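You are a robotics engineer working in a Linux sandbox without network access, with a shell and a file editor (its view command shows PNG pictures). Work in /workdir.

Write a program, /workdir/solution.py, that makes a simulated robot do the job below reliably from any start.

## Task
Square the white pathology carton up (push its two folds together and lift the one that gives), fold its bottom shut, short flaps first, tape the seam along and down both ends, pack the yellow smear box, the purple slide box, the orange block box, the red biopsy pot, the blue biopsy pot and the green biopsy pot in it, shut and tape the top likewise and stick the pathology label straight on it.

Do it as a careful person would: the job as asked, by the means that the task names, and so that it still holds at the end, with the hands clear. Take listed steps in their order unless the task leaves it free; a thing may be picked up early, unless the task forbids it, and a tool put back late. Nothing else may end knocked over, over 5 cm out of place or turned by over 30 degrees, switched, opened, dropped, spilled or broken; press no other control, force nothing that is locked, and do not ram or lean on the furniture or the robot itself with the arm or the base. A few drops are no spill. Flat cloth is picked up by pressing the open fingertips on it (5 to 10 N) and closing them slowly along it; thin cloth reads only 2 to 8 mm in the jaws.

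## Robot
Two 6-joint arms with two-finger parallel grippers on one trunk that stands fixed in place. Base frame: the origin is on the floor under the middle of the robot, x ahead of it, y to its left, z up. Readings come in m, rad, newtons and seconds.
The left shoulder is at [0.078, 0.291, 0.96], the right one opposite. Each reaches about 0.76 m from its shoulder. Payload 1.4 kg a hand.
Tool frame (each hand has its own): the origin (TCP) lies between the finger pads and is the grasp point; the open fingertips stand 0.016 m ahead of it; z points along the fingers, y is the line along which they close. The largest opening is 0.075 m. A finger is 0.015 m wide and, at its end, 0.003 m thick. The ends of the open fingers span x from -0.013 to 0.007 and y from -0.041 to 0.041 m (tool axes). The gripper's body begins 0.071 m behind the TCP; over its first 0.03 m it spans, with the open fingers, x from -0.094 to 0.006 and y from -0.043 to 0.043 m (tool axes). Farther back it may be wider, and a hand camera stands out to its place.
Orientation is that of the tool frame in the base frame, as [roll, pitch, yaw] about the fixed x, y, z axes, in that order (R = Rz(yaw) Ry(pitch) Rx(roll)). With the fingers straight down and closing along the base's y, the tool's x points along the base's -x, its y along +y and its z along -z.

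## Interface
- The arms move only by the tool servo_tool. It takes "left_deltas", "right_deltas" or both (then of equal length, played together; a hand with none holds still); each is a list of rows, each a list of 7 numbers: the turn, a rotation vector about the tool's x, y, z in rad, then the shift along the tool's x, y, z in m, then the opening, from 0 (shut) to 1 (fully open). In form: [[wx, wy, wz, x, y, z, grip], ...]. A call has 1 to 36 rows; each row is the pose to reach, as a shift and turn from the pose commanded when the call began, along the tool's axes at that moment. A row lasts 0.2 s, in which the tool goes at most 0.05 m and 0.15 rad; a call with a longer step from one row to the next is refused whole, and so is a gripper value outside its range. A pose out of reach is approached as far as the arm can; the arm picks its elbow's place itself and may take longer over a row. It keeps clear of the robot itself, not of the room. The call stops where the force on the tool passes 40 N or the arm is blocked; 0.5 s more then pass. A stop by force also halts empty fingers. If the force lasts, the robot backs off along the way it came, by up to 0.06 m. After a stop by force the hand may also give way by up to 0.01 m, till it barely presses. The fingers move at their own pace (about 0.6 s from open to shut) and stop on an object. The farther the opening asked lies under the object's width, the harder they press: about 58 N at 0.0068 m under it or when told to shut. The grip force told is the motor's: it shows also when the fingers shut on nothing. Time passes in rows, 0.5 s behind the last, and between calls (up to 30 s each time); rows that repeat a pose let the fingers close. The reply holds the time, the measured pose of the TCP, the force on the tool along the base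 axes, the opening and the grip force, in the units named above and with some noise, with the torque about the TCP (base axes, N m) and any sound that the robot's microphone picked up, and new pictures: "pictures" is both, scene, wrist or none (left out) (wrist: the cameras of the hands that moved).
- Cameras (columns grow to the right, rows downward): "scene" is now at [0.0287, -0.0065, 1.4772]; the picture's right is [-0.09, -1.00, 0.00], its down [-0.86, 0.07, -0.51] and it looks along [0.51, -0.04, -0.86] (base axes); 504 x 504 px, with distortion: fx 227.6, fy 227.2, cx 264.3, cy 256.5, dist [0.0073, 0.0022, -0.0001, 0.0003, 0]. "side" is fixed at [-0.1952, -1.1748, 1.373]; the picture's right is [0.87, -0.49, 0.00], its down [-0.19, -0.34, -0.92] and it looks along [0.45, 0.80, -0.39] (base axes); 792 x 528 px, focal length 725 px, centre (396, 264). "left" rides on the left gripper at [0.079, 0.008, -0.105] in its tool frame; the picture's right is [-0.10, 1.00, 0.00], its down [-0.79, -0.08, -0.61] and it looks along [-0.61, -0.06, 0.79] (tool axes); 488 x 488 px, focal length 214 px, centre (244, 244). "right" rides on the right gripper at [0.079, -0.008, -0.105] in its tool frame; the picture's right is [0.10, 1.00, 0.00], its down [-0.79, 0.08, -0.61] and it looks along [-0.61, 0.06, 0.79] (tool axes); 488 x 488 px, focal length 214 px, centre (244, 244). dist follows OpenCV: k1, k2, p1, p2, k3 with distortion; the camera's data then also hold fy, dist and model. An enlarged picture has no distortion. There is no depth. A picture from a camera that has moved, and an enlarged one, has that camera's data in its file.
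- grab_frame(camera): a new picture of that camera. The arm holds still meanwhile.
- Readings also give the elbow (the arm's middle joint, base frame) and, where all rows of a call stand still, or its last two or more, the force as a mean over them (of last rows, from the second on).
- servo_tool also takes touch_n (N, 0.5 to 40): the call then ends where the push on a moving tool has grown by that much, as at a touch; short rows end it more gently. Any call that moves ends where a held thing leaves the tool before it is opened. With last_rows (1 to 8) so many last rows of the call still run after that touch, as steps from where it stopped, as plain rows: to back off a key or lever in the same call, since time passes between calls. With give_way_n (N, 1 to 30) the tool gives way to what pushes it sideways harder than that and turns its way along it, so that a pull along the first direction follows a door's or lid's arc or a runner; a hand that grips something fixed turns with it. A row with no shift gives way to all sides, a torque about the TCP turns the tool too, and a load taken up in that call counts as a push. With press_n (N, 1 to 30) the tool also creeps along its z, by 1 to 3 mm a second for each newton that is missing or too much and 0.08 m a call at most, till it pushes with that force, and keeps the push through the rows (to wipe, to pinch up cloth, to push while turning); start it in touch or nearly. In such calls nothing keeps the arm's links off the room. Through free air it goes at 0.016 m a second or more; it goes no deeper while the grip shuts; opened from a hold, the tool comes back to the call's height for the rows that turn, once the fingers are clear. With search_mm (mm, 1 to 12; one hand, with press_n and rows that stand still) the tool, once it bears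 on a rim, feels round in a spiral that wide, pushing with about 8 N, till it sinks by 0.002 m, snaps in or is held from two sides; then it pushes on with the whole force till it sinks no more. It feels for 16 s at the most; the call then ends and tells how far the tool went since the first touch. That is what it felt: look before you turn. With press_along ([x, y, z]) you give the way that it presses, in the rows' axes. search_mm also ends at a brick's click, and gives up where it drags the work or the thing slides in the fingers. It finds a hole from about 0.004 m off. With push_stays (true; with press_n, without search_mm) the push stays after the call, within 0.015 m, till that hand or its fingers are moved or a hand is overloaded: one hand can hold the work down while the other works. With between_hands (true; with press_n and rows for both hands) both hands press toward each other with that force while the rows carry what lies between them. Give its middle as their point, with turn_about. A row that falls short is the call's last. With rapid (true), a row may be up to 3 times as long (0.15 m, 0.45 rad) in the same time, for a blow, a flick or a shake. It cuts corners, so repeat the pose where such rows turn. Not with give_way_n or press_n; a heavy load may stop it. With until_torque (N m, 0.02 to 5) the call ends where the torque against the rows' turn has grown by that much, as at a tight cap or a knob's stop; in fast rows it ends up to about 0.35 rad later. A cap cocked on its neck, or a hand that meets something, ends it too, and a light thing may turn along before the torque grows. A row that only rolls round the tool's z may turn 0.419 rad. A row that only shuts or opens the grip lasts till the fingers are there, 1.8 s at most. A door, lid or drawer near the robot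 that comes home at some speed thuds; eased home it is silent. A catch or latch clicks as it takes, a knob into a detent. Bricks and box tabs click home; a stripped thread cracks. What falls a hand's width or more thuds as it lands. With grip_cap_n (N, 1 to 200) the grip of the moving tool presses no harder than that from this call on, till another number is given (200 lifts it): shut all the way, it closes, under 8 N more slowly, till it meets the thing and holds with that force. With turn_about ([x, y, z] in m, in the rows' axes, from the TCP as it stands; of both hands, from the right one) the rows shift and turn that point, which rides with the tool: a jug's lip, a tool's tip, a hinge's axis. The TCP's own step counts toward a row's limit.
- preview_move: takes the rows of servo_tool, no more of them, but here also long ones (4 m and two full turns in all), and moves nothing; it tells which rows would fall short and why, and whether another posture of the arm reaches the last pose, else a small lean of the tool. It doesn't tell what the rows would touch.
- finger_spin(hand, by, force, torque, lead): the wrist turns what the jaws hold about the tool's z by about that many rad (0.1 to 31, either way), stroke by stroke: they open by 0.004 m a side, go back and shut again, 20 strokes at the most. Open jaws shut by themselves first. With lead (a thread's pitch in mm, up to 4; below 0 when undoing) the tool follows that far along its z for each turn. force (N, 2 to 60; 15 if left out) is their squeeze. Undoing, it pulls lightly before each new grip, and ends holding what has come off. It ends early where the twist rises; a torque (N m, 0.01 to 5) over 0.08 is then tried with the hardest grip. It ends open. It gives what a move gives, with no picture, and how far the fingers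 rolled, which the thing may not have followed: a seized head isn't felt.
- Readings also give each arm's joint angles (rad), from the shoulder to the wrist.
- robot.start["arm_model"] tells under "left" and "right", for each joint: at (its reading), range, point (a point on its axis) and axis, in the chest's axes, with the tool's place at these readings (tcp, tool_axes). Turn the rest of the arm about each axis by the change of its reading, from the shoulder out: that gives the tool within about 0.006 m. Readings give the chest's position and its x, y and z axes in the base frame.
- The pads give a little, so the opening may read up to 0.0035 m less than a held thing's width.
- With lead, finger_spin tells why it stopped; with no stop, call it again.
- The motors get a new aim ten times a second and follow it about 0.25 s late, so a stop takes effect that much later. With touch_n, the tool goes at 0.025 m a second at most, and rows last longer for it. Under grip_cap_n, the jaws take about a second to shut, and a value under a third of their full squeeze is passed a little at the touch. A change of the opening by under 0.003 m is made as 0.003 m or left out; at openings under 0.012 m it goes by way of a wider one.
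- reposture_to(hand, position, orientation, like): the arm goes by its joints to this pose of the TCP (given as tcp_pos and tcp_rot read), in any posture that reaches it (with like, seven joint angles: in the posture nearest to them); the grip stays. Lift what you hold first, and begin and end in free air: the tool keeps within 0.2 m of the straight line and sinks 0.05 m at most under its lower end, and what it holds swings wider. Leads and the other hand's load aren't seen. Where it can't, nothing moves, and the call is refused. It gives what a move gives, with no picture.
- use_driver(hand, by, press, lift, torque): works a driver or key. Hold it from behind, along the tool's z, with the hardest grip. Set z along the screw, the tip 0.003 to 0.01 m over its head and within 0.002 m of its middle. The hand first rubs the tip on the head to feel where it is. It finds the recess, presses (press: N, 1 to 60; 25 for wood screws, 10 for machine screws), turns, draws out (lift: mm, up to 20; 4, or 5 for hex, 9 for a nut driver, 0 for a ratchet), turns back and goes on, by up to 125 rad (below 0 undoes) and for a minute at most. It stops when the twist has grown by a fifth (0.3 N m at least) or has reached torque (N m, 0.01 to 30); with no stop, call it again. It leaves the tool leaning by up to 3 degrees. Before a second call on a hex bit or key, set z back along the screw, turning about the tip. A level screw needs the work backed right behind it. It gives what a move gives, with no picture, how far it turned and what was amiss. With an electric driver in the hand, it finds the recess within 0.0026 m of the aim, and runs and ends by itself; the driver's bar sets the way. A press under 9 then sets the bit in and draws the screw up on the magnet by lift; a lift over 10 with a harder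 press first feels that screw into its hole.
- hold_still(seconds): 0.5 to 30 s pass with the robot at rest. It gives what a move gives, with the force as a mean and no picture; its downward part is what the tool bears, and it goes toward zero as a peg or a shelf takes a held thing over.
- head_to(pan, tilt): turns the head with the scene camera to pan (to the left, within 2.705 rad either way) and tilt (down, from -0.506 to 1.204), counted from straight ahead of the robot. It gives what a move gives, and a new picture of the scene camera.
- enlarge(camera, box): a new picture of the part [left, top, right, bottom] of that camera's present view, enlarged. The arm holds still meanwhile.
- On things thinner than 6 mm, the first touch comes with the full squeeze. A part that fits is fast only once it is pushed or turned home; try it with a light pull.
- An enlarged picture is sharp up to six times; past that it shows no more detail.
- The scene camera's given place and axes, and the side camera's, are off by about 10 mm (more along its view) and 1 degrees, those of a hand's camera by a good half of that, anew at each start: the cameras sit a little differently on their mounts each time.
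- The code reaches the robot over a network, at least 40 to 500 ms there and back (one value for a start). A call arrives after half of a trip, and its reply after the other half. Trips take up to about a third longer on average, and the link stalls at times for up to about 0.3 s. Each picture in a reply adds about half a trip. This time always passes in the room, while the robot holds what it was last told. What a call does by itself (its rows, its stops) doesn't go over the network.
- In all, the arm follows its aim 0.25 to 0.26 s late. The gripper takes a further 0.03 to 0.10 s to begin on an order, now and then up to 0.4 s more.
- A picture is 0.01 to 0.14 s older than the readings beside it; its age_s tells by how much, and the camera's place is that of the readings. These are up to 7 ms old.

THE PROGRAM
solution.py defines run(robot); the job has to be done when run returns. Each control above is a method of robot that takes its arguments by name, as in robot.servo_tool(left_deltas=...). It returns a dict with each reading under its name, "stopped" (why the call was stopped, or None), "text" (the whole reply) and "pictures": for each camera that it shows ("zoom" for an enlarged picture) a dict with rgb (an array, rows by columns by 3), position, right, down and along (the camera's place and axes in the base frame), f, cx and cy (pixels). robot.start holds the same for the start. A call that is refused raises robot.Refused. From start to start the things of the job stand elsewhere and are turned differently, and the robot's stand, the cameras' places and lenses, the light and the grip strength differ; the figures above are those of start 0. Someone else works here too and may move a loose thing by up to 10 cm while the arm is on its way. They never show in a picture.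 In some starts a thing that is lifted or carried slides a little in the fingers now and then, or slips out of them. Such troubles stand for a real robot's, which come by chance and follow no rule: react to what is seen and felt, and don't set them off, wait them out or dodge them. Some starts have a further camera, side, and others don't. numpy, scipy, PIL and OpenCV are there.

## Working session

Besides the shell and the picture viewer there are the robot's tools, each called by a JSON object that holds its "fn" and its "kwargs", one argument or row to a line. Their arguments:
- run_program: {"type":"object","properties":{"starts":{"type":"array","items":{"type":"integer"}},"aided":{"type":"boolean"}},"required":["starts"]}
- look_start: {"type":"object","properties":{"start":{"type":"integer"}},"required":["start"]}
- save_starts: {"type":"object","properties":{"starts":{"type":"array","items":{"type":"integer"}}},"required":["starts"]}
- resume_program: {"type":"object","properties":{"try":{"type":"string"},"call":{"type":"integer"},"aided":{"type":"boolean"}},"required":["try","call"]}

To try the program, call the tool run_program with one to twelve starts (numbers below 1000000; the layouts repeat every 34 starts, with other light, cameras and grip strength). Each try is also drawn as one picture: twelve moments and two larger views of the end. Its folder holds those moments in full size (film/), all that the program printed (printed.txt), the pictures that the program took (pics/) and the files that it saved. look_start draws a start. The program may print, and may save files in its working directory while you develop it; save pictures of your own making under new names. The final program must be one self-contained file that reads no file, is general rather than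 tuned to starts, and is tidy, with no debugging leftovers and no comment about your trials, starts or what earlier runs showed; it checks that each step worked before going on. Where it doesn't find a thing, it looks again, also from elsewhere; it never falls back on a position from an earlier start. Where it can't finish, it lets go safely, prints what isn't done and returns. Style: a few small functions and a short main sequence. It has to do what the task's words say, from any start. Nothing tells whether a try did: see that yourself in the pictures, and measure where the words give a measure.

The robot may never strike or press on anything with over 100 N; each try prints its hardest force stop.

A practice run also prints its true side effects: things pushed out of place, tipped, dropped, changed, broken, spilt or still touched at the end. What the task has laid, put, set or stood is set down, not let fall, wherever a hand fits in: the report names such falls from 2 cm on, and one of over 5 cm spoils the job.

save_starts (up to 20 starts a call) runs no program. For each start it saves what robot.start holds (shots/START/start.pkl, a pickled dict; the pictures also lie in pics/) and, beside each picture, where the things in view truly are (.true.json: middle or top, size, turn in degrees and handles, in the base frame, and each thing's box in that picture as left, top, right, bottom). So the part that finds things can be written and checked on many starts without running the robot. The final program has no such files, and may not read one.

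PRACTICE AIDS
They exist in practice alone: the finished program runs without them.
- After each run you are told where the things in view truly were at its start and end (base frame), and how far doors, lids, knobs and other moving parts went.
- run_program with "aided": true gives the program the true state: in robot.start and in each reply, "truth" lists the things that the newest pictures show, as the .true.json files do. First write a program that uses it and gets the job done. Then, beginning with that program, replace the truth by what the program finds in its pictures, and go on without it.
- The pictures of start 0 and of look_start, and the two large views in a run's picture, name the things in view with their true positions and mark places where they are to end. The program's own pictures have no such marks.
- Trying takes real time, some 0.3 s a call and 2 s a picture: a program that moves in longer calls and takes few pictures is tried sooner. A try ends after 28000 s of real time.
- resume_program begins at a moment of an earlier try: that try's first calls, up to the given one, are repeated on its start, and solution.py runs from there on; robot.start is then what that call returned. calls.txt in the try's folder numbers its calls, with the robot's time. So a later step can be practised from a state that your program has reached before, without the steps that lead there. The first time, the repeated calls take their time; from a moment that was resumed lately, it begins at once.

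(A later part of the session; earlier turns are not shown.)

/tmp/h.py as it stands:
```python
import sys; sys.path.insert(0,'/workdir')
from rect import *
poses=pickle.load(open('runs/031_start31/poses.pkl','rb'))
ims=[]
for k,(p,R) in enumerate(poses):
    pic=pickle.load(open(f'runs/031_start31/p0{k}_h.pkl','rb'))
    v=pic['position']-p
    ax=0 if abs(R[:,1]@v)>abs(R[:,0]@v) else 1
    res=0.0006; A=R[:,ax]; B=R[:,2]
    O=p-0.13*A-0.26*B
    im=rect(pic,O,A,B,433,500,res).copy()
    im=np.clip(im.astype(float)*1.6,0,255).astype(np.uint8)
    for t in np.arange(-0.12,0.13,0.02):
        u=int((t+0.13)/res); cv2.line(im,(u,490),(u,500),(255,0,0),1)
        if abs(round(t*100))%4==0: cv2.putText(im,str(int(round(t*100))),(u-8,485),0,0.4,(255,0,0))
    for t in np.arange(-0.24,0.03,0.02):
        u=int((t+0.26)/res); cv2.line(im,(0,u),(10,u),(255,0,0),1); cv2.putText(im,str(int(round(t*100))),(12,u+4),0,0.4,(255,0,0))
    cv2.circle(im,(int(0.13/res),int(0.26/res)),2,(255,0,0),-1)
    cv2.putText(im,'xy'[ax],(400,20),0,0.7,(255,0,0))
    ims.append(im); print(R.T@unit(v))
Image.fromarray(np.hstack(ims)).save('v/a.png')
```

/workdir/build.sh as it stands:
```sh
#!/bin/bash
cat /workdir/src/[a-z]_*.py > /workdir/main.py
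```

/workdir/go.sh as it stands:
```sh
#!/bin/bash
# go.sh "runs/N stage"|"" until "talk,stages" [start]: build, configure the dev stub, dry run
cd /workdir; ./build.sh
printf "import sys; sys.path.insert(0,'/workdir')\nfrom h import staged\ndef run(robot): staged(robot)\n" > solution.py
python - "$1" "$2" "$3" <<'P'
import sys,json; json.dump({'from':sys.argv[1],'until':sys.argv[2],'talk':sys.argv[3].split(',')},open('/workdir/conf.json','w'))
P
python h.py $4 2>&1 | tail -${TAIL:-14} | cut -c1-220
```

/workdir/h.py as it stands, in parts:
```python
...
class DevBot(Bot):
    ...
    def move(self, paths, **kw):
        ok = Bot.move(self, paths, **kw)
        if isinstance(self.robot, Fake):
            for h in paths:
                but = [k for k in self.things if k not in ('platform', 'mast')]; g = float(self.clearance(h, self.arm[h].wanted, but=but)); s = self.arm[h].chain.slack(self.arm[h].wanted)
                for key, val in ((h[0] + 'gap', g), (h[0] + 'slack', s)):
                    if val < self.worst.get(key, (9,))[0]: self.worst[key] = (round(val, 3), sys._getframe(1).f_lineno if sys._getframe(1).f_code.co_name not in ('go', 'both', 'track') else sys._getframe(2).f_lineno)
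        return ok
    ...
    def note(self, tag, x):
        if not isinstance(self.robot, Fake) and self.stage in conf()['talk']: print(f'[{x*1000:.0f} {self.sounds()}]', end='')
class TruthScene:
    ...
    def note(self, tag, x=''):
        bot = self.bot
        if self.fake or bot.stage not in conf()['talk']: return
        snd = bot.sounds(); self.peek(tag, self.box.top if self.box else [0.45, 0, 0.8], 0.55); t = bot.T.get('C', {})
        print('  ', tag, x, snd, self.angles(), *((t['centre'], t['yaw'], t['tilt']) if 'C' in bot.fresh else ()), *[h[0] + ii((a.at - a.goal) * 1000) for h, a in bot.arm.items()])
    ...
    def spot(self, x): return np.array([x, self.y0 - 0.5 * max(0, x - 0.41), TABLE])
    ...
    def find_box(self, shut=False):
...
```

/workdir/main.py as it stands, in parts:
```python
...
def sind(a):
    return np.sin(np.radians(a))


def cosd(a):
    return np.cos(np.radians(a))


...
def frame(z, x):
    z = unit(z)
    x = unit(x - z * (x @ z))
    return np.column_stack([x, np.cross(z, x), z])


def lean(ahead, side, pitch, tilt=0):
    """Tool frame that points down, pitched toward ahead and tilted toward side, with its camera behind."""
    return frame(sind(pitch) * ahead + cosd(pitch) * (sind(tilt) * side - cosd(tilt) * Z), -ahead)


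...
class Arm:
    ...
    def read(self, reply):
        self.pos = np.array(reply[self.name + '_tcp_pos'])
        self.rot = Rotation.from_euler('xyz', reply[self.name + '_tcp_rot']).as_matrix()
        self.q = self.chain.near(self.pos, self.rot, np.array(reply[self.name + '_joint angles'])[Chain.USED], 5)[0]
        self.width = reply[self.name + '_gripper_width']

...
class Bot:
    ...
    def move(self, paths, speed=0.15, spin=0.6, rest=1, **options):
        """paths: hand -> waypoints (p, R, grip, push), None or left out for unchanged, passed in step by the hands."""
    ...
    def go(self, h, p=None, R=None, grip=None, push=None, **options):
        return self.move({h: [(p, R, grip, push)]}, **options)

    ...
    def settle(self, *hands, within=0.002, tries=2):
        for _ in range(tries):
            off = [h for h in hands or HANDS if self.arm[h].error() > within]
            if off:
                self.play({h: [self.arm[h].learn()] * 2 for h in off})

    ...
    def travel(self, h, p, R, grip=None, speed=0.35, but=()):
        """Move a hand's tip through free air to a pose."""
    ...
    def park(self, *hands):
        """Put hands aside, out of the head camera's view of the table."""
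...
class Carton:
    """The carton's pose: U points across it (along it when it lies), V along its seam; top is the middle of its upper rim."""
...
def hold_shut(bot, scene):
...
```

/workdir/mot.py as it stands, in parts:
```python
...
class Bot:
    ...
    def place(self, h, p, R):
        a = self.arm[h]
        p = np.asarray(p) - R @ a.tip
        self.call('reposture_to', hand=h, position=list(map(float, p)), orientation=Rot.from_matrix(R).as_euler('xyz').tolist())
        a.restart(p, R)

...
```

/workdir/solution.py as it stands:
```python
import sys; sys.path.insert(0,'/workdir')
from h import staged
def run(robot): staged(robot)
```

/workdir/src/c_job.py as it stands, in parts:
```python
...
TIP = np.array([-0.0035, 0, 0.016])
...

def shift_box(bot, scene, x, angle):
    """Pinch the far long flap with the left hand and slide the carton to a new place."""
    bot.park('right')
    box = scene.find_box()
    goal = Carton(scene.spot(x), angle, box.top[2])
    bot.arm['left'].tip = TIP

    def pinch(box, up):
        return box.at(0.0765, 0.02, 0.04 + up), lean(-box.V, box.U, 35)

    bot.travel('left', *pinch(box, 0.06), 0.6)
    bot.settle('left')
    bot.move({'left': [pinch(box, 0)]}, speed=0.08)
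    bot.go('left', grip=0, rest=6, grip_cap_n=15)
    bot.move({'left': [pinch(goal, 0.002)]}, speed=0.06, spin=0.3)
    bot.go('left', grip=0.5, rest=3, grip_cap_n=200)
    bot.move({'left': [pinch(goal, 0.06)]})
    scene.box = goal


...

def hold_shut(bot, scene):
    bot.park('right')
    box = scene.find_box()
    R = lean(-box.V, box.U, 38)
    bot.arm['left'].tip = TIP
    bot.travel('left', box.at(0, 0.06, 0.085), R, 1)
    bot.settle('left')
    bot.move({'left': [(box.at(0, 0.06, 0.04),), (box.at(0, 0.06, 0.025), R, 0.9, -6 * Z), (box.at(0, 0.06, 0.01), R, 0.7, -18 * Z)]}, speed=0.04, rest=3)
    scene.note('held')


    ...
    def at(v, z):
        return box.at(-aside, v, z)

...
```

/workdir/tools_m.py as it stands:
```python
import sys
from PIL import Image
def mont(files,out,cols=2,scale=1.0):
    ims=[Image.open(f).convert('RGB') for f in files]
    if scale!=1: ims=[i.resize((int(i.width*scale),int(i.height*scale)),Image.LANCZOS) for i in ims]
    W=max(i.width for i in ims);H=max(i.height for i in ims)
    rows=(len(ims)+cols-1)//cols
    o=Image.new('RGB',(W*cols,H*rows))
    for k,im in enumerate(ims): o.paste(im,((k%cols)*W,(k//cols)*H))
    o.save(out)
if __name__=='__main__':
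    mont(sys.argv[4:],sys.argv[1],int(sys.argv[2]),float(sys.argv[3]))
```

{"fn": "resume_program", "kwargs": {
  "try": "074_start31",
  "call": 105,
  "aided": true
}}

```text
start 31: the program ran to its end; ended at 295 s after 43 calls; force stops 0; side effects: none; picture: runs/075_start31/film.png
truly, at the start (base frame, m): white pathology carton middle [0.418, -0.034, 0.742], turned -77.0 degrees; yellow smear box middle [0.347, 0.215, 0.755], turned 24.0 degrees; white pathology carton inside top [0.375, -0.044, 0.818], turned -77.0 degrees; purple slide box middle [0.283, 0.373, 0.759], turned 25.0 degrees; orange block box middle [0.315, 0.294, 0.761], turned 18.0 degrees; red biopsy pot middle [0.371, 0.408, 0.765], turned 22.0 degrees; blue biopsy pot middle [0.403, 0.33, 0.765], turned 22.0 degrees; green biopsy pot middle [0.435, 0.251, 0.765], turned 22.0 degrees; pathology label middle [0.34, -0.571, 0.815], turned -72.0 degrees; specimen tray middle [0.352, 0.309, 0.746], turned 22.0 degrees; white pathology carton left bottom flap middle [0.328, -0.019, 0.748], turned to 0.0 degrees (shut 90.0, open 0.0); white pathology carton front bottom flap middle [0.332, -0.054, 0.742], turned to 0.0 degrees (shut 90.0, open 0.0); white pathology carton left wall middle [0.41, 0.0, 0.748], turned to 2.0 degrees (shut 90.0, open 0.0); white pathology carton back bottom flap middle [0.366, -0.2, 0.751], turned to 0.0 degrees (shut 90.0, open 0.0); white pathology carton back wall middle [0.453, -0.18, 0.751], turned to 178.0 degrees (shut 90.0, open 0.0); white pathology carton left top flap middle [0.493, 0.02, 0.748], turned to 0.0 degrees (shut 90.0, open 0.0)
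truly, at the end (base frame, m): white pathology carton middle [0.453, -0.113, 0.866], turned -38.0 degrees; yellow smear box middle [0.347, 0.215, 0.755], turned 24.0 degrees; white pathology carton inside top [0.5, -0.052, 0.911], turned -38.0 degrees; purple slide box middle [0.283, 0.373, 0.759], turned 25.0 degrees; orange block box middle [0.315, 0.294, 0.761], turned 18.0 degrees; red biopsy pot middle [0.371, 0.408, 0.765], turned 22.0 degrees; blue biopsy pot middle [0.403, 0.33, 0.765], turned 22.0 degrees; green biopsy pot middle [0.435, 0.251, 0.765], turned 22.0 degrees; pathology label middle [0.34, -0.571, 0.815], turned -72.0 degrees; white pathology carton left bottom flap middle [0.442, -0.008, 0.915], turned to 87.0 degrees (shut 90.0, open 0.0); white pathology carton left wall middle [0.413, 0.016, 0.866], turned to 88.9 degrees (shut 90.0, open 0.0); white pathology carton front bottom flap middle [0.467, -0.094, 0.947], turned to 38.2 degrees (shut 90.0, open 0.0); white pathology carton back bottom flap middle [0.537, -0.008, 0.95], turned to 29.6 degrees (shut 90.0, open 0.0); white pathology carton left top flap middle [0.413, 0.016, 0.782], turned to -0.0 degrees (shut 90.0, open 0.0); white pathology carton back wall middle [0.549, 0.007, 0.866], turned to 91.1 degrees (shut 90.0, open 0.0); white pathology carton right bottom flap middle [0.559, -0.098, 0.916], turned to 86.1 degrees (shut 90.0, open 0.0)
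truly, parts that move: white pathology carton left bottom flap turns from 90 (shut) to 0 (open) degrees: 0 at the start, 0 to 148.3 on the way, 87 at the end; white pathology carton front bottom flap turns from 90 (shut) to 0 (open) degrees: 0 at the start, -0.7 to 75.2 on the way, 38.2 at the end; white pathology carton left wall turns from 90 (shut) to 0 (open) degrees: 2 at the start, 2 to 135 on the way, 88.9 at the end; white pathology carton back bottom flap turns from 90 (shut) to 0 (open) degrees: 0 at the start, -11.2 to 70.6 on the way, 29.6 at the end; white pathology carton back wall turns from 90 (shut) to 0 (open) degrees: 178 at the start, 45 to 178 on the way, 91.1 at the end; white pathology carton left top flap turns from 90 (shut) to 0 (open) degrees: 0 at the start, 0 to 0 on the way, -0 at the end; white pathology carton front top flap turns from 90 (shut) to 0 (open) degrees: 0 at the start, -0.4 to 0.9 on the way, 0.3 at the end; white pathology carton right top flap turns from 90 (shut) to 0 (open) degrees: -0 at the start, -0 to -0 on the way, -0 at the end
   box [485 -31] 51 moved [7 -1] bbf=-1 bw=93 fbf=-1 lbf=83 lw=87 rbf=75 rw=87 
   pinch (15, 2.9, 1)  bbf=11 bw=90 fbf=-1 lbf=83 ltf=-0 lw=90 rbf=75 [0.442, -0.095, 0.867] -39.0 90 l[0 2 3] r[-2 -2 -1]
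   pinch (30, 6.3, 6)  bbf=16 bw=89 fbf=-1 lbf=84 ltf=-0 lw=91 rbf=76 [0.428, -0.109, 0.867] -43.0 88 l[-2 -8 10] r[-2 -2 -1]
   pinch (45, 14.7, 9)  bbf=19 bw=89 fbf=-1 lbf=85 ltf=-0 lw=91 rbf=77 [0.42, -0.118, 0.867] -46.0 85 l[1 -16 23] r[-2 -2 0]
   pinch (60, 22.5, 12)  bbf=24 bw=88 fbf=-1 lbf=86 ltf=-0 lw=92 rbf=79 [0.419, -0.122, 0.865] -46.0 84 l[3 -19 34] r[-2 -2 0]
   NOTE 123 longs ['stopped in row 4 (left hand): the held thing left the tool; the commanded pose is now the measured one']
   pinch (75, 3.2, 0)  bbf=71 btf=1 bw=88 fbf=-1 lbf=89 ltf=-0 lw=92 [0.448, -0.112, 0.867] -39.0 90 l[0 0 0] r[-2 -2 0]
   box [494 -55] 51 moved [-13 -22] bbf=36 bw=88 fbf=-1 lbf=88 ltf=-0 lw=92 
   pinch (15, 2.9, 2)  bbf=33 bw=89 fbf=14 lbf=87 ltf=-0 lw=91 rbf=83 [0.448, -0.115, 0.867] -38.0 90 l[-3 -2 -4] r[-2 -2 0]
   pinch (30, 2.9, 3)  bbf=29 bw=90 fbf=28 lbf=84 ltf=-0 lw=90 rbf=84 [0.449, -0.113, 0.866] -39.0 90 l[-5 -2 -5] r[-2 -2 0]
   pinch (45, 2.9, 2)  bbf=29 bw=90 fbf=44 lbf=86 ltf=-0 lw=90 rbf=86 [0.45, -0.113, 0.866] -39.0 90 l[-5 -2 -4] r[-2 -2 0]
   pinch (60, 2.9, 2)  bbf=29 bw=90 fbf=60 lbf=88 ltf=-0 lw=90 rbf=88 [0.45, -0.113, 0.866] -39.0 90 l[-5 -3 -3] r[-2 -2 0]
   pinch (75, 2.9, 2)  bbf=30 bw=91 fbf=75 lbf=89 ltf=-0 lw=89 rbf=89 [0.45, -0.113, 0.866] -39.0 90 l[-6 -4 -2] r[-2 -2 0]
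   box [500 -53] 52 moved [5 -3] bbf=30 bw=91 fbf=38 lbf=87 ltf=-0 lw=89 rbf=86 
== longs call 148 t 294.7
```

```bash
cd /workdir
cat > src/d_exp.py <<'E'


def pinched(box, side, a, back=0, down=0):
    along = cosd(a) * Z - side * sind(a) * box.U
    R = frame(-cosd(25) * box.V - sind(25) * along, -along)
    return box.at(0.0765 * side, 0.084, 0) + 0.042 * along - back * R[:, 2], R, None, -down * Z


def longs(bot, scene):
    left, right = bot.arm['left'], bot.arm['right']
    left.tip = right.tip = TIP
    bot.park('right')
    for side in (1, -1):
        box = scene.find_box()
        bot.travel('left', *pinched(box, side, 0, 0.06)[:2], 0.5)
        if side == 1:
            bot.travel('right', box.at(-0.012, 0, 0.1), lean(box.U, box.V, 36), 1)
        bot.settle()
        bot.move({'left': [pinched(box, side, 0)]}, speed=0.08)
        bot.go('left', grip=0, rest=6, grip_cap_n=30)
        if side == 1:
            bot.go('right', box.at(-0.012, 0, 0.035))
            bot.settle('right')
            bot.go('right', box.at(-0.012, 0, -0.02), speed=0.05)
            scene.note('shorts held')
        for a in (15, 30, 45, 60, 72, 83):
            bot.move({'left': [pinched(box, side, a, 0, 4)]}, speed=0.05, spin=0.4)
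            scene.note('pinch', (a, round(left.width * 1000, 1)))
            if side == 1 and a == 45:
                bot.move({'right': [(box.at(-0.015, 0, 0.1),), (box.at(-0.06, -0.06, 0.13),)]})
        bot.move({'left': [pinched(box, side, a) for a in (65, 45)]}, spin=0.4)
        bot.go('left', grip=0.4, rest=3, grip_cap_n=200)
        bot.move({'left': [pinched(box, side, 45, 0.06)]})
        bot.park('right')
    hold_shut(bot, scene)


STEPS[5] = ('longs', longs)
E
./go.sh "runs/074_start31 gunturn" longs "longs"
```

```text
== longs call 142 {'lgap': (0.019, 757), 'lslack': (np.float64(0.068), 757), 'rgap': (0.045, 754), 'rslack': (np.float64(0.516), 760)} 0.3s
```

{"fn": "resume_program", "kwargs": {
  "try": "074_start31",
  "call": 105,
  "aided": true
}}

```text
start 31: the program ran to its end; ended at 332 s after 65 calls; force stops 0; side effects: lab carton back bottom is still touched; lab carton front bottom is still touched; picture: runs/076_start31/film.png
truly, at the start (base frame, m): white pathology carton middle [0.418, -0.034, 0.742], turned -77.0 degrees; yellow smear box middle [0.347, 0.215, 0.755], turned 24.0 degrees; white pathology carton inside top [0.375, -0.044, 0.818], turned -77.0 degrees; purple slide box middle [0.283, 0.373, 0.759], turned 25.0 degrees; orange block box middle [0.315, 0.294, 0.761], turned 18.0 degrees; red biopsy pot middle [0.371, 0.408, 0.765], turned 22.0 degrees; blue biopsy pot middle [0.403, 0.33, 0.765], turned 22.0 degrees; green biopsy pot middle [0.435, 0.251, 0.765], turned 22.0 degrees; pathology label middle [0.34, -0.571, 0.815], turned -72.0 degrees; specimen tray middle [0.352, 0.309, 0.746], turned 22.0 degrees; white pathology carton left bottom flap middle [0.328, -0.019, 0.748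], turned to 0.0 degrees (shut 90.0, open 0.0); white pathology carton front bottom flap middle [0.332, -0.054, 0.742], turned to 0.0 degrees (shut 90.0, open 0.0); white pathology carton left wall middle [0.41, 0.0, 0.748], turned to 2.0 degrees (shut 90.0, open 0.0); white pathology carton back bottom flap middle [0.366, -0.2, 0.751], turned to 0.0 degrees (shut 90.0, open 0.0); white pathology carton back wall middle [0.453, -0.18, 0.751], turned to 178.0 degrees (shut 90.0, open 0.0); white pathology carton left top flap middle [0.493, 0.02, 0.748], turned to 0.0 degrees (shut 90.0, open 0.0)
truly, at the end (base frame, m): white pathology carton middle [0.452, -0.088, 0.866], turned -36.0 degrees; yellow smear box middle [0.347, 0.215, 0.755], turned 24.0 degrees; white pathology carton inside top [0.497, -0.025, 0.911], turned -36.0 degrees; purple slide box middle [0.283, 0.373, 0.759], turned 25.0 degrees; orange block box middle [0.315, 0.294, 0.761], turned 18.0 degrees; red biopsy pot middle [0.371, 0.408, 0.765], turned 22.0 degrees; blue biopsy pot middle [0.403, 0.33, 0.765], turned 22.0 degrees; green biopsy pot middle [0.435, 0.251, 0.765], turned 22.0 degrees; pathology label middle [0.34, -0.571, 0.815], turned -72.0 degrees; white pathology carton left bottom flap middle [0.439, 0.016, 0.913], turned to 90.0 degrees (shut 90.0, open 0.0); white pathology carton left wall middle [0.408, 0.039, 0.866], turned to 88.5 degrees (shut 90.0, open 0.0); white pathology carton front bottom flap middle [0.474, -0.057, 0.917], turned to 90.3 degrees (shut 90.0, open 0.0); white pathology carton back bottom flap middle [0.523, 0.004, 0.917], turned to 90.3 degrees (shut 90.0, open 0.0); white pathology carton back wall middle [0.545, 0.035, 0.866], turned to 91.5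 degrees (shut 90.0, open 0.0); white pathology carton right bottom flap middle [0.559, -0.069, 0.913], turned to 90.0 degrees (shut 90.0, open 0.0); white pathology carton left top flap middle [0.408, 0.039, 0.782], turned to -0.0 degrees (shut 90.0, open 0.0)
truly, parts that move: white pathology carton left bottom flap turns from 90 (shut) to 0 (open) degrees: 0 at the start, 0 to 105 on the way, 90 at the end; white pathology carton front bottom flap turns from 90 (shut) to 0 (open) degrees: 0 at the start, -0.7 to 90.3 on the way, 90.3 at the end; white pathology carton left wall turns from 90 (shut) to 0 (open) degrees: 2 at the start, 2 to 89.6 on the way, 88.5 at the end; white pathology carton back bottom flap turns from 90 (shut) to 0 (open) degrees: 0 at the start, -1.6 to 90.3 on the way, 90.3 at the end; white pathology carton back wall turns from 90 (shut) to 0 (open) degrees: 178 at the start, 90.4 to 178 on the way, 91.5 at the end; white pathology carton left top flap turns from 90 (shut) to 0 (open) degrees: 0 at the start, 0 to 0 on the way, -0 at the end; white pathology carton right bottom flap turns from 90 (shut) to 0 (open) degrees: 74.6 at the start, 74.6 to 90.5 on the way, 90 at the end; white pathology carton right wall turns from 90 (shut) to 0 (open) degrees: 87.4 at the start, 87.4 to 87.8 on the way, 87.6 at the end
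   box [485 -31] 51 moved [7 -1] bbf=-1 bw=93 fbf=-1 lbf=83 lw=87 rbf=75 rw=87 
   shorts held   bbf=-2 bw=92 fbf=-1 lbf=104 lw=88 rbf=90 rw=88 [0.446, -0.09, 0.866] -37.0 90 l[0 3 0] r[0 1 18]
   pinch (15, 2.7)  bbf=12 bw=92 fbf=-1 lbf=105 lw=88 rbf=90 rw=88 [0.447, -0.09, 0.866] -37.0 90 l[2 4 0] r[1 1 18]
   pinch (30, 2.7)  bbf=27 bw=92 fbf=-1 lbf=105 lw=88 rbf=90 rw=88 [0.447, -0.09, 0.867] -36.0 90 l[1 4 1] r[1 1 17]
   pinch (45, 2.7)  bbf=43 bw=92 fbf=-1 lbf=105 lw=88 rbf=90 rw=88 [0.447, -0.09, 0.866] -36.0 90 l[1 3 1] r[2 1 17]
   pinch (60, 2.7)  bbf=58 bw=93 fbf=-1 lbf=86 ltf=-0 lw=87 rbf=89 [0.446, -0.09, 0.866] -37.0 90 l[1 2 2] r[2 -3 -3]
   pinch (72, 2.7)  bbf=70 bw=93 fbf=-1 lbf=88 ltf=-0 lw=87 rbf=89 [0.446, -0.089, 0.866] -37.0 90 l[1 2 3] r[2 -3 -2]
   pinch (83, 2.7)  bbf=82 bw=93 fbf=-1 lbf=89 ltf=-0 lw=87 rbf=90 [0.446, -0.089, 0.866] -37.0 90 l[1 3 3] r[3 -3 -2]
   box [491 -31] 53 moved [3 -5] bbf=42 bw=92 fbf=-1 lbf=84 ltf=-0 lw=88 rbf=88 
   pinch (15, 2.7)  bbf=38 bw=92 fbf=14 lbf=84 ltf=-0 lw=88 rbf=88 [0.446, -0.093, 0.867] -37.0 90 l[-2 -1 -1] r[0 1 -1]
   pinch (30, 2.9)  bbf=36 bw=90 fbf=28 lbf=85 ltf=-0 lw=90 rbf=86 [0.448, -0.092, 0.868] -38.0 90 l[-1 -1 -1] r[0 1 -1]
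   pinch (45, 2.9)  bbf=36 bw=90 fbf=44 lbf=87 ltf=-0 lw=90 rbf=86 [0.448, -0.091, 0.867] -37.0 90 l[-2 -1 -1] r[0 1 -1]
   pinch (60, 2.7)  bbf=36 bw=91 fbf=60 lbf=88 ltf=-0 lw=89 rbf=87 [0.449, -0.09, 0.866] -37.0 90 l[-2 -1 -1] r[0 1 -1]
   pinch (72, 2.7)  bbf=36 bw=91 fbf=72 lbf=89 ltf=-0 lw=89 rbf=88 [0.45, -0.09, 0.866] -37.0 90 l[-2 -1 -1] r[0 1 -1]
   pinch (83, 2.7)  bbf=36 bw=91 fbf=82 ftf=0 lbf=89 ltf=-0 lw=89 [0.45, -0.09, 0.867] -37.0 90 l[-3 -2 1] r[0 2 -1]
   box [496 -27] 54 moved [6 -2] bbf=36 bw=92 fbf=43 lbf=88 ltf=-0 lw=88 rbf=88 
   held   bbf=90 bw=92 fbf=90 lbf=90 ltf=-0 lw=88 rbf=90 [0.452, -0.088, 0.866] -36.0 90 l[-2 2 -7] r[0 2 -1]
== longs call 170 t 331.2
```

```bash
cd /workdir
python - <<'P'
import re
s=open('/workdir/src/c_job.py').read()
a=s.index('def shift_box'); b=s.index('def hold_shut')
s=s[:a]+'''def pinched(box, side, a, back=0, down=0):
    """The left hand's waypoint for holding a long flap by its left end, folded to a degrees."""
    along = cosd(a) * Z - side * sind(a) * box.U
    R = frame(-cosd(25) * box.V - sind(25) * along, -along)
    return box.at(0.0765 * side, 0.084, 0) + 0.042 * along - back * R[:, 2], R, None, -down * Z


def pinch_flap(bot, box, side):
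    bot.arm['left'].tip = TIP
    bot.travel('left', *pinched(box, side, 0, 0.06)[:2], 0.5)
    bot.settle('left')
    bot.move({'left': [pinched(box, side, 0)]}, speed=0.08)
    bot.go('left', grip=0, rest=6, grip_cap_n=30)


def leave_flap(bot, box, side, a):
    bot.go('left', grip=0.4, rest=3, grip_cap_n=200)
    bot.move({'left': [pinched(box, side, a, 0.06)]})


def shift_box(bot, scene, x, angle):
    """Pinch the far long flap and slide the carton to a new place."""
    bot.park('right')
    box = scene.find_box()
    scene.box = Carton(scene.spot(x), angle, box.top[2])
    pinch_flap(bot, box, 1)
    bot.move({'left': [pinched(scene.box, 1, 0)]}, speed=0.06, spin=0.3)
    leave_flap(bot, scene.box, 1, 0)


def fold_long_flaps(bot, scene):
    """Fold each long flap with a pinch; for the first, the right fingers keep the short flaps out of its way."""
    bot.arm['right'].tip = TIP
    for side in (1, -1):
        bot.park('right')
        box = scene.find_box()
        pinch_flap(bot, box, side)
        if side == 1:
            bot.arm['right'].tip = TIP
            bot.travel('right', box.at(-0.012, 0, 0.1), lean(box.U, box.V, 36), 1)
            bot.go('right', box.at(-0.012, 0, 0.035))
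            bot.settle('right')
            bot.go('right', box.at(-0.012, 0, -0.018), speed=0.05)
        bot.move({'left': [pinched(box, side, a, 0, 4) for a in (15, 30, 45)]}, speed=0.05, spin=0.4)
        if side == 1:
            bot.move({'right': [(box.at(-0.015, 0, 0.1),), (box.at(-0.06, -0.06, 0.13),)]})
        bot.move({'left': [pinched(box, side, a, 0, 4) for a in (60, 72, 83, 83)] + [pinched(box, side, a) for a in (65, 45)]}, spin=0.4)
        leave_flap(bot, box, side, 45)
    hold_shut(bot, scene)


'''+s[b:]
open('/workdir/src/c_job.py','w').write(s)
P
rm src/d_exp.py
python - <<'P'
s=open('/workdir/h.py').read()
s=s.replace("                for key, val in","                if os.environ.get('GAPS'): print(sys._getframe(1).f_lineno if sys._getframe(1).f_code.co_name not in ('go', 'both', 'track') else sys._getframe(2).f_lineno, h[0], round(g, 3), round(s, 2), end=' | ')\n                for key, val in")
open('/workdir/h.py','w').write(s)
P
./go.sh "" longs ""; GAPS=1 TAIL=30 ./go.sh "runs/076_start31 longs" tape "tape"; GAPS=1 python h.py | tr '|' '\n' | awk '{printf "%s;", $0}' | cut -c1-1500
```

```text
== square call 19 {'lgap': (0.08, 415), 'lslack': (np.float64(0.609), 437), 'rgap': (0.103, 438), 'rslack': (np.float64(0.617), 440)} 0.2s
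== stand call 30 {'rgap': (0.033, 458), 'rslack': (np.float64(0.124), 466)} 0.1s
== shorts call 47 {'lgap': (0.035, 512), 'lslack': (np.float64(0.386), 498), 'rgap': (0.035, 512), 'rslack': (np.float64(0.294), 514)} 0.3s
== shift call 55 {'lgap': (0.171, 534), 'lslack': (np.float64(0.634), 529)} 0.1s
== gunturn call 62 {'rgap': (0.054, 600), 'rslack': (np.float64(0.721), 616)} 0.0s
== longs call 88 {'lgap': (0.023, 560), 'lslack': (np.float64(0.437), 534), 'rgap': (0.055, 559), 'rslack': (np.float64(0.481), 562)} 0.3s
600 r 0.113 0.5 | 602 r 0.117 0.5 | 605 r 0.123 0.5 | 660 r 0.164 0.57 | 635 r 0.164 0.57 | 635 r 0.161 0.57 | 635 r 0.158 0.57 | 635 r 0.156 0.57 | 635 r 0.154 0.57 | 663 r 0.131 0.59 | 635 r 0.123 0.6 | 635 r 0.121 0.6
600 r 0.113 0.5 ; 602 r 0.117 0.5 ; 605 r 0.123 0.5 ; 660 r 0.164 0.57 ; 635 r 0.164 0.57 ; 635 r 0.161 0.57 ; 635 r 0.158 0.57 ; 635 r 0.156 0.57 ; 635 r 0.154 0.57 ; 663 r 0.131 0.59 ; 635 r 0.123 0.6 ; 635 r 0.121 0.61 ; 635 r 0.105 0.62 ; 635 r 0.085 0.65 ; 635 r 0.065 0.67 ; 635 r 0.045 0.7 ; 668 l 0.018 1.06 ; 670 l 0.017 1.09 ; 635 r 0.014 0.76 ; 635 r 0.009 0.87 ; 635 r 0.01 1.0 ; 635 r 0.003 0.99 ; 635 r 0.012 0.88 ; 635 r 0.005 0.82 ; 674 r 0.009 0.67 ; 635 r 0.009 0.65 ; 635 r 0.009 0.65 ; 635 r 0.011 0.61 ; 635 r 0.013 0.56 ; 635 r 0.013 0.52 ; 635 r 0.014 0.48 ; 680 r 0.009 0.59 ; 680 r 0.007 0.68 ; 680 r 0.007 0.71 ; 684 r 0.009 1.04 ; 686 l 0.045 0.88 ; 614 r 0.117 0.5 ; 616 r 0.121 0.5 ; == tape call 213 {'rgap': (0.003, 635), 'rslack': (np.float64(0.482), 635), 'lgap': (0.017, 670), 'lslack': (np.float64(0.875), 686)} 0.3s;
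```

{"fn": "resume_program", "kwargs": {
  "try": "076_start31",
  "call": 170,
  "aided": true
}}

```text
start 31: the program crashed; ended at 334 s after 3 calls; force stops 0; side effects: lab carton back bottom is still touched; lab carton front bottom is still touched; picture: runs/077_start31/film.png
truly, at the start (base frame, m): white pathology carton middle [0.418, -0.034, 0.742], turned -77.0 degrees; yellow smear box middle [0.347, 0.215, 0.755], turned 24.0 degrees; white pathology carton inside top [0.375, -0.044, 0.818], turned -77.0 degrees; purple slide box middle [0.283, 0.373, 0.759], turned 25.0 degrees; orange block box middle [0.315, 0.294, 0.761], turned 18.0 degrees; red biopsy pot middle [0.371, 0.408, 0.765], turned 22.0 degrees; blue biopsy pot middle [0.403, 0.33, 0.765], turned 22.0 degrees; green biopsy pot middle [0.435, 0.251, 0.765], turned 22.0 degrees; pathology label middle [0.34, -0.571, 0.815], turned -72.0 degrees; specimen tray middle [0.352, 0.309, 0.746], turned 22.0 degrees; white pathology carton left bottom flap middle [0.328, -0.019, 0.748], turned to 0.0 degrees (shut 90.0, open 0.0); white pathology carton front bottom flap middle [0.332, -0.054, 0.742], turned to 0.0 degrees (shut 90.0, open 0.0); white pathology carton left wall middle [0.41, 0.0, 0.748], turned to 2.0 degrees (shut 90.0, open 0.0); white pathology carton back bottom flap middle [0.366, -0.2, 0.751], turned to 0.0 degrees (shut 90.0, open 0.0); white pathology carton back wall middle [0.453, -0.18, 0.751], turned to 178.0 degrees (shut 90.0, open 0.0); white pathology carton left top flap middle [0.493, 0.02, 0.748], turned to 0.0 degrees (shut 90.0, open 0.0)
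truly, at the end (base frame, m): white pathology carton middle [0.452, -0.088, 0.866], turned -36.0 degrees; yellow smear box middle [0.347, 0.215, 0.755], turned 24.0 degrees; white pathology carton inside top [0.497, -0.025, 0.911], turned -36.0 degrees; purple slide box middle [0.283, 0.373, 0.759], turned 25.0 degrees; orange block box middle [0.315, 0.294, 0.761], turned 18.0 degrees; red biopsy pot middle [0.371, 0.408, 0.765], turned 22.0 degrees; blue biopsy pot middle [0.403, 0.33, 0.765], turned 22.0 degrees; green biopsy pot middle [0.435, 0.251, 0.765], turned 22.0 degrees; pathology label middle [0.34, -0.571, 0.815], turned -72.0 degrees; white pathology carton left bottom flap middle [0.439, 0.016, 0.913], turned to 90.0 degrees (shut 90.0, open 0.0); white pathology carton left wall middle [0.408, 0.039, 0.866], turned to 88.5 degrees (shut 90.0, open 0.0); white pathology carton front bottom flap middle [0.474, -0.057, 0.917], turned to 90.3 degrees (shut 90.0, open 0.0); white pathology carton back bottom flap middle [0.523, 0.004, 0.917], turned to 90.3 degrees (shut 90.0, open 0.0); white pathology carton back wall middle [0.545, 0.035, 0.866], turned to 91.5 degrees (shut 90.0, open 0.0); white pathology carton right bottom flap middle [0.559, -0.069, 0.913], turned to 90.0 degrees (shut 90.0, open 0.0); white pathology carton left top flap middle [0.408, 0.039, 0.782], turned to -0.0 degrees (shut 90.0, open 0.0)
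truly, parts that move: white pathology carton left bottom flap turns from 90 (shut) to 0 (open) degrees: 0 at the start, 0 to 105 on the way, 90 at the end; white pathology carton front bottom flap turns from 90 (shut) to 0 (open) degrees: 0 at the start, -0.7 to 90.3 on the way, 90.3 at the end; white pathology carton left wall turns from 90 (shut) to 0 (open) degrees: 2 at the start, 2 to 89.6 on the way, 88.5 at the end; white pathology carton back bottom flap turns from 90 (shut) to 0 (open) degrees: 0 at the start, -1.6 to 90.3 on the way, 90.3 at the end; white pathology carton back wall turns from 90 (shut) to 0 (open) degrees: 178 at the start, 90.4 to 178 on the way, 91.5 at the end; white pathology carton left top flap turns from 90 (shut) to 0 (open) degrees: 0 at the start, 0 to 0 on the way, -0 at the end; white pathology carton right bottom flap turns from 90 (shut) to 0 (open) degrees: 74.6 at the start, 74.6 to 90.5 on the way, 90 at the end; white pathology carton right wall turns from 90 (shut) to 0 (open) degrees: 87.4 at the start, 87.4 to 87.8 on the way, 87.6 at the end
   stale red tape gun
Traceback (most recent call last):
  File "solution.py", line 3, in run
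    def run(robot): staged(robot)
                    ~~~~~~^^^^^^^
  File "/workdir/h.py", line 136, in staged
    bot.stage = name; bot.worst = {}; t = time.time(); f(bot, scene)
                                                       ~^^^^^^^^^^^^
  File "/workdir/main.py", line 645, in tape
    take_gun(bot, scene, 0.04, GRIPPED)
    ~~~~~~~~^^^^^^^^^^^^^^^^^^^^^^^^^^^
  File "/workdir/main.py", line 598, in take_gun
    bot.travel('right', p + 0.05 * Z, R, 0.9)
    ~~~~~~~~~~^^^^^^^^^^^^^^^^^^^^^^^^^^^^^^^
  File "/workdir/main.py", line 355, in travel
    raise Trouble(f'the {h} hand cannot reach {np.round(p, 3)}')
main.Trouble: the right hand cannot reach [ 0.326 -0.391  0.819]
```

```bash
cd /workdir; python tools_m.py v/a.png 3 0.8 runs/077_start31/p0*.png runs/074_start31/p01_gun.png; python - <<'P'
import pickle,glob
for f in sorted(glob.glob('/workdir/runs/077_start31/p0*.pkl'))+['/workdir/runs/074_start31/p01_gun.pkl']:
    d=pickle.load(open(f,'rb')); print(f[-12:], list(d['truth']))
P
```

```text
/p00_gun.pkl ['C', 'yellow smear box', 'C inside', 'purple slide box', 'orange block box', 'red biopsy pot', 'blue biopsy pot', 'green biopsy pot', 'pathology label', 'C left bottom flap', 'C left wall', 'C front bottom flap', 'C back bottom flap', 'C back wall', 'C right bottom flap', 'C left top flap']
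/p01_gun.pkl ['C', 'yellow smear box', 'C inside', 'purple slide box', 'orange block box', 'red biopsy pot', 'blue biopsy pot', 'green biopsy pot', 'pathology label', 'C left bottom flap', 'C left wall', 'C front bottom flap', 'C back bottom flap', 'C back wall', 'C right bottom flap', 'C left top flap']
/p01_gun.pkl ['C', 'yellow smear box', 'C inside', 'purple slide box', 'orange block box', 'red biopsy pot', 'blue biopsy pot', 'green biopsy pot', 'pathology label', 'label feeder', 'red tape gun', 'specimen tray', 'pink patient top', 'sponge']
```

View /workdir/v/a.png

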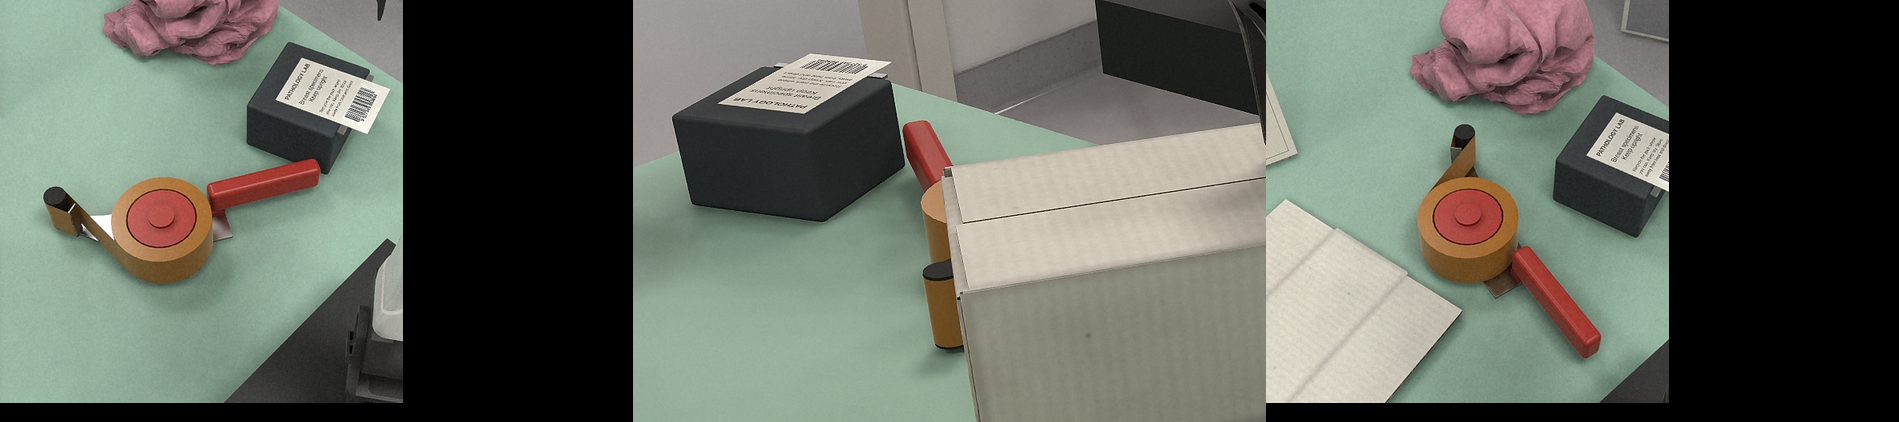

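```bash
cd /workdir
python tools_m.py v/a.png 4 0.8 $(for n in 0 1 5 8 12 17 22 27; do echo shots/$n/pics/*scene.png; done); cat shots/1/pics/000_scene.json | head -c 600; python -c "
import pickle; d=pickle.load(open('/workdir/runs/077_start31/p00_gun.pkl','rb')); print({k:(v if k!='rgb' else v.shape) for k,v in d['pic'].items()})"
```

```text
{"position": [0.0363, 0.0002, 1.485], "right": [0.0027, -1.0, 0.0], "down": [-0.8067, -0.0022, -0.591], "along": [0.591, 0.0016, -0.8067], "f": 208.3, "cx": 264.3, "cy": 256.5, "fy": 207.9, "dist": [0.0073, 0.0022, -0.0001, 0.0003, 0], "model": "radial", "age_s": 0.05}{'position': array([ 0.0092, -0.0591,  1.4837]), 'right': array([-7.274e-01, -6.862e-01, -2.000e-04]), 'down': array([-0.5595,  0.5933, -0.5787]), 'along': array([ 0.3973, -0.4208, -0.8155]), 'f': 955.0, 'cx': 314.4, 'cy': 223.7, 'age_s': 0.052, 'rgb': (504, 504, 3)}
```

View /workdir/v/a.png

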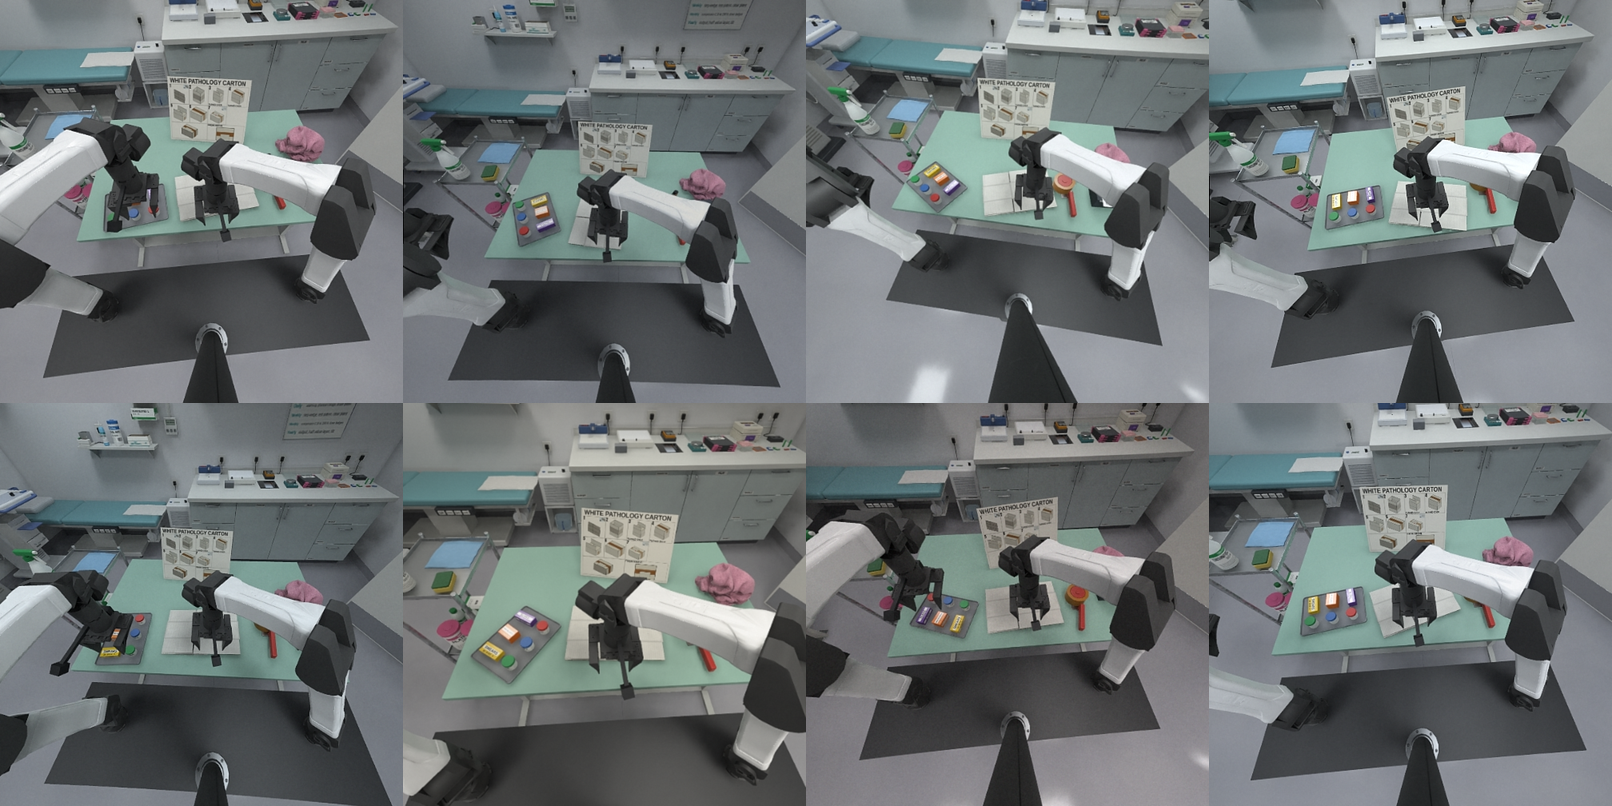

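```bash
cd /workdir; cat lay.py | head -30; python - <<'P'
import json,glob,numpy as np
print(sorted(glob.glob('/workdir/shots/1/pics/*')))
d=json.load(open(glob.glob('/workdir/shots/1/pics/*scene*.true.json')[0])); print(type(d)); 
for t in (d if isinstance(d,list) else d['things']): print({k:v for k,v in t.items()})
P
```

```text
import json,glob,pickle,numpy as np,cv2
from dev import *
def truth(n):
    T={}
    for f in glob.glob(f'/workdir/shots/{n}/pics/*.true.json'):
        for t in json.load(open(f))['things']: T[t['name'].replace('white pathology carton','C')]=t
    return T
def top_view(pic,z=0.74,x0=0.1,x1=0.95,y0=-0.8,y1=0.7,s=300):
    X,Y=np.meshgrid(np.linspace(x1,x0,int((x1-x0)*s)),np.linspace(y1,y0,int((y1-y0)*s)),indexing='ij')
    uv=project(pic,np.c_[X.ravel(),Y.ravel(),np.full(X.size,z)]).astype(np.float32)
    return cv2.remap(pic['rgb'],uv[:,0].reshape(X.shape),uv[:,1].reshape(X.shape),cv2.INTER_LINEAR)
if __name__=='__main__':
    rows=[]
    for n in range(34):
        T=truth(n); c=T.get('C inside',{}); g=T.get('red tape gun',{}); tr=T.get('specimen tray',{}); l=T.get('pathology label',{})
        f=lambda t,k='centre':('%4d %4d %4d'%(t[k][0]*1000,t[k][1]*1000,t['yaw']) if t else '      -       ')
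        print(n,'|',f(c,'top'),'|',f(tr),'|',f(g),'|',f(l))
['/workdir/shots/1/pics/000_left.json', '/workdir/shots/1/pics/000_left.png', '/workdir/shots/1/pics/000_left.true.json', '/workdir/shots/1/pics/000_right.json', '/workdir/shots/1/pics/000_right.png', '/workdir/shots/1/pics/000_right.true.json', '/workdir/shots/1/pics/000_scene.json', '/workdir/shots/1/pics/000_scene.png', '/workdir/shots/1/pics/000_scene.true.json', '/workdir/shots/1/pics/000_side.json', '/workdir/shots/1/pics/000_side.png', '/workdir/shots/1/pics/000_side.true.json']
<class 'dict'>
{'name': 'white pathology carton', 'centre': [0.445, 0.088, 0.742], 'size': [0.22, 0.101, 0.004], 'yaw': -6.0, 'tilt': 0, 'foot_top_z': [0.74, 0.743]}
{'name': 'yellow smear box', 'centre': [0.59, 0.422, 0.755], 'size': [0.08, 0.04, 0.022], 'yaw': 119.0, 'tilt': 0, 'foot_top_z': [0.744, 0.766], 'box': [160, 244, 181, 260]}
{'name': 'white pathology carton inside', 'top': [0.44, 0.043, 0.818], 'size': [0.208, 0.138], 'yaw': -6.0}
{'name': 'purple slide box', 'centre': [0.438, 0.346, 0.759], 'size': [0.082, 0.034, 0.03], 'yaw': 120.0, 'tilt': 0, 'foot_top_z': [0.744, 0.774], 'box': [166, 273, 191, 291]}
{'name': 'orange block box', 'centre': [0.514, 0.384, 0.761], 'size': [0.062, 0.046, 0.034], 'yaw': 113.0, 'tilt': 0, 'foot_top_z': [0.744, 0.778], 'box': [165, 257, 184, 274]}
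{'name': 'red biopsy pot', 'centre': [0.396, 0.43, 0.765], 'size': [0.042, 0.042, 0.042], 'yaw': 117.0, 'tilt': 0, 'foot_top_z': [0.744, 0.786], 'box': [145, 283, 160, 297]}
{'name': 'blue biopsy pot', 'centre': [0.472, 0.468, 0.765], 'size': [0.042, 0.042, 0.042], 'yaw': 117.0, 'tilt': 0, 'foot_top_z': [0.744, 0.786], 'box': [142, 266, 157, 280]}
{'name': 'green biopsy pot', 'centre': [0.548, 0.506, 0.765], 'size': [0.042, 0.042, 0.042], 'yaw': 117.0, 'tilt': 0, 'foot_top_z': [0.744, 0.786], 'box': [140, 251, 154, 264]}
{'name': 'pathology label', 'centre': [0.49, -0.444, 0.815], 'size': [0.076, 0.114, 0.0], 'yaw': -85.0, 'tilt': 0, 'foot_top_z': [0.814, 0.816]}
{'name': 'white pathology carton left bottom flap', 'centre': [0.401, 0.007, 0.748], 'handles': [[0.422, -0.025, 0.749]], 'moves': 'turns', 'axis': [0.99, -0.1, 0.03], 'pivot': [0.405, 0.045, 0.748], 'now': 0.0, 'shut_open': [90.0, 0.0], 'box': [251, 277, 273, 312]}
{'name': 'white pathology carton left wall', 'centre': [0.41, 0.091, 0.748], 'moves': 'turns', 'axis': [-0.1, -0.99, 0.0], 'pivot': [0.484, 0.084, 0.749], 'now': 2.0, 'shut_open': [90.0, 0.0], 'box': [226, 284, 254, 311]}
{'name': 'white pathology carton front bottom flap', 'centre': [0.436, -0.001, 0.742], 'handles': [[0.397, -0.027, 0.742]], 'moves': 'turns', 'axis': [-0.99, 0.1, 0.0], 'pivot': [0.44, 0.037, 0.742], 'now': 0.0, 'shut_open': [90.0, 0.0]}
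{'name': 'white pathology carton left top flap', 'centre': [0.418, 0.176, 0.748], 'handles': [[0.422, 0.205, 0.748]], 'moves': 'turns', 'axis': [-0.99, 0.1, -0.03], 'pivot': [0.415, 0.138, 0.748], 'now': 0.0, 'shut_open': [90.0, 0.0], 'box': [207, 271, 233, 307]}
{'name': 'white pathology carton front top flap', 'centre': [0.454, 0.176, 0.742], 'handles': [[0.457, 0.206, 0.742]], 'moves': 'turns', 'axis': [0.99, -0.1, 0.0], 'pivot': [0.45, 0.138, 0.742], 'now': 0.0, 'shut_open': [90.0, 0.0], 'box': [206, 270, 233, 307]}
{'name': 'white pathology carton back bottom flap', 'centre': [0.585, -0.016, 0.751], 'handles': [[0.617, -0.049, 0.751]], 'moves': 'turns', 'axis': [0.99, -0.1, 0.0], 'pivot': [0.589, 0.022, 0.751], 'now': 0.0, 'shut_open': [90.0, 0.0], 'box': [272, 262, 277, 276]}
{'name': 'white pathology carton back wall', 'centre': [0.594, 0.072, 0.751], 'moves': 'turns', 'axis': [-0.1, -0.99, 0.0], 'pivot': [0.703, 0.061, 0.749], 'now': 178.0, 'shut_open': [90.0, 0.0], 'box': [236, 256, 244, 260]}
```

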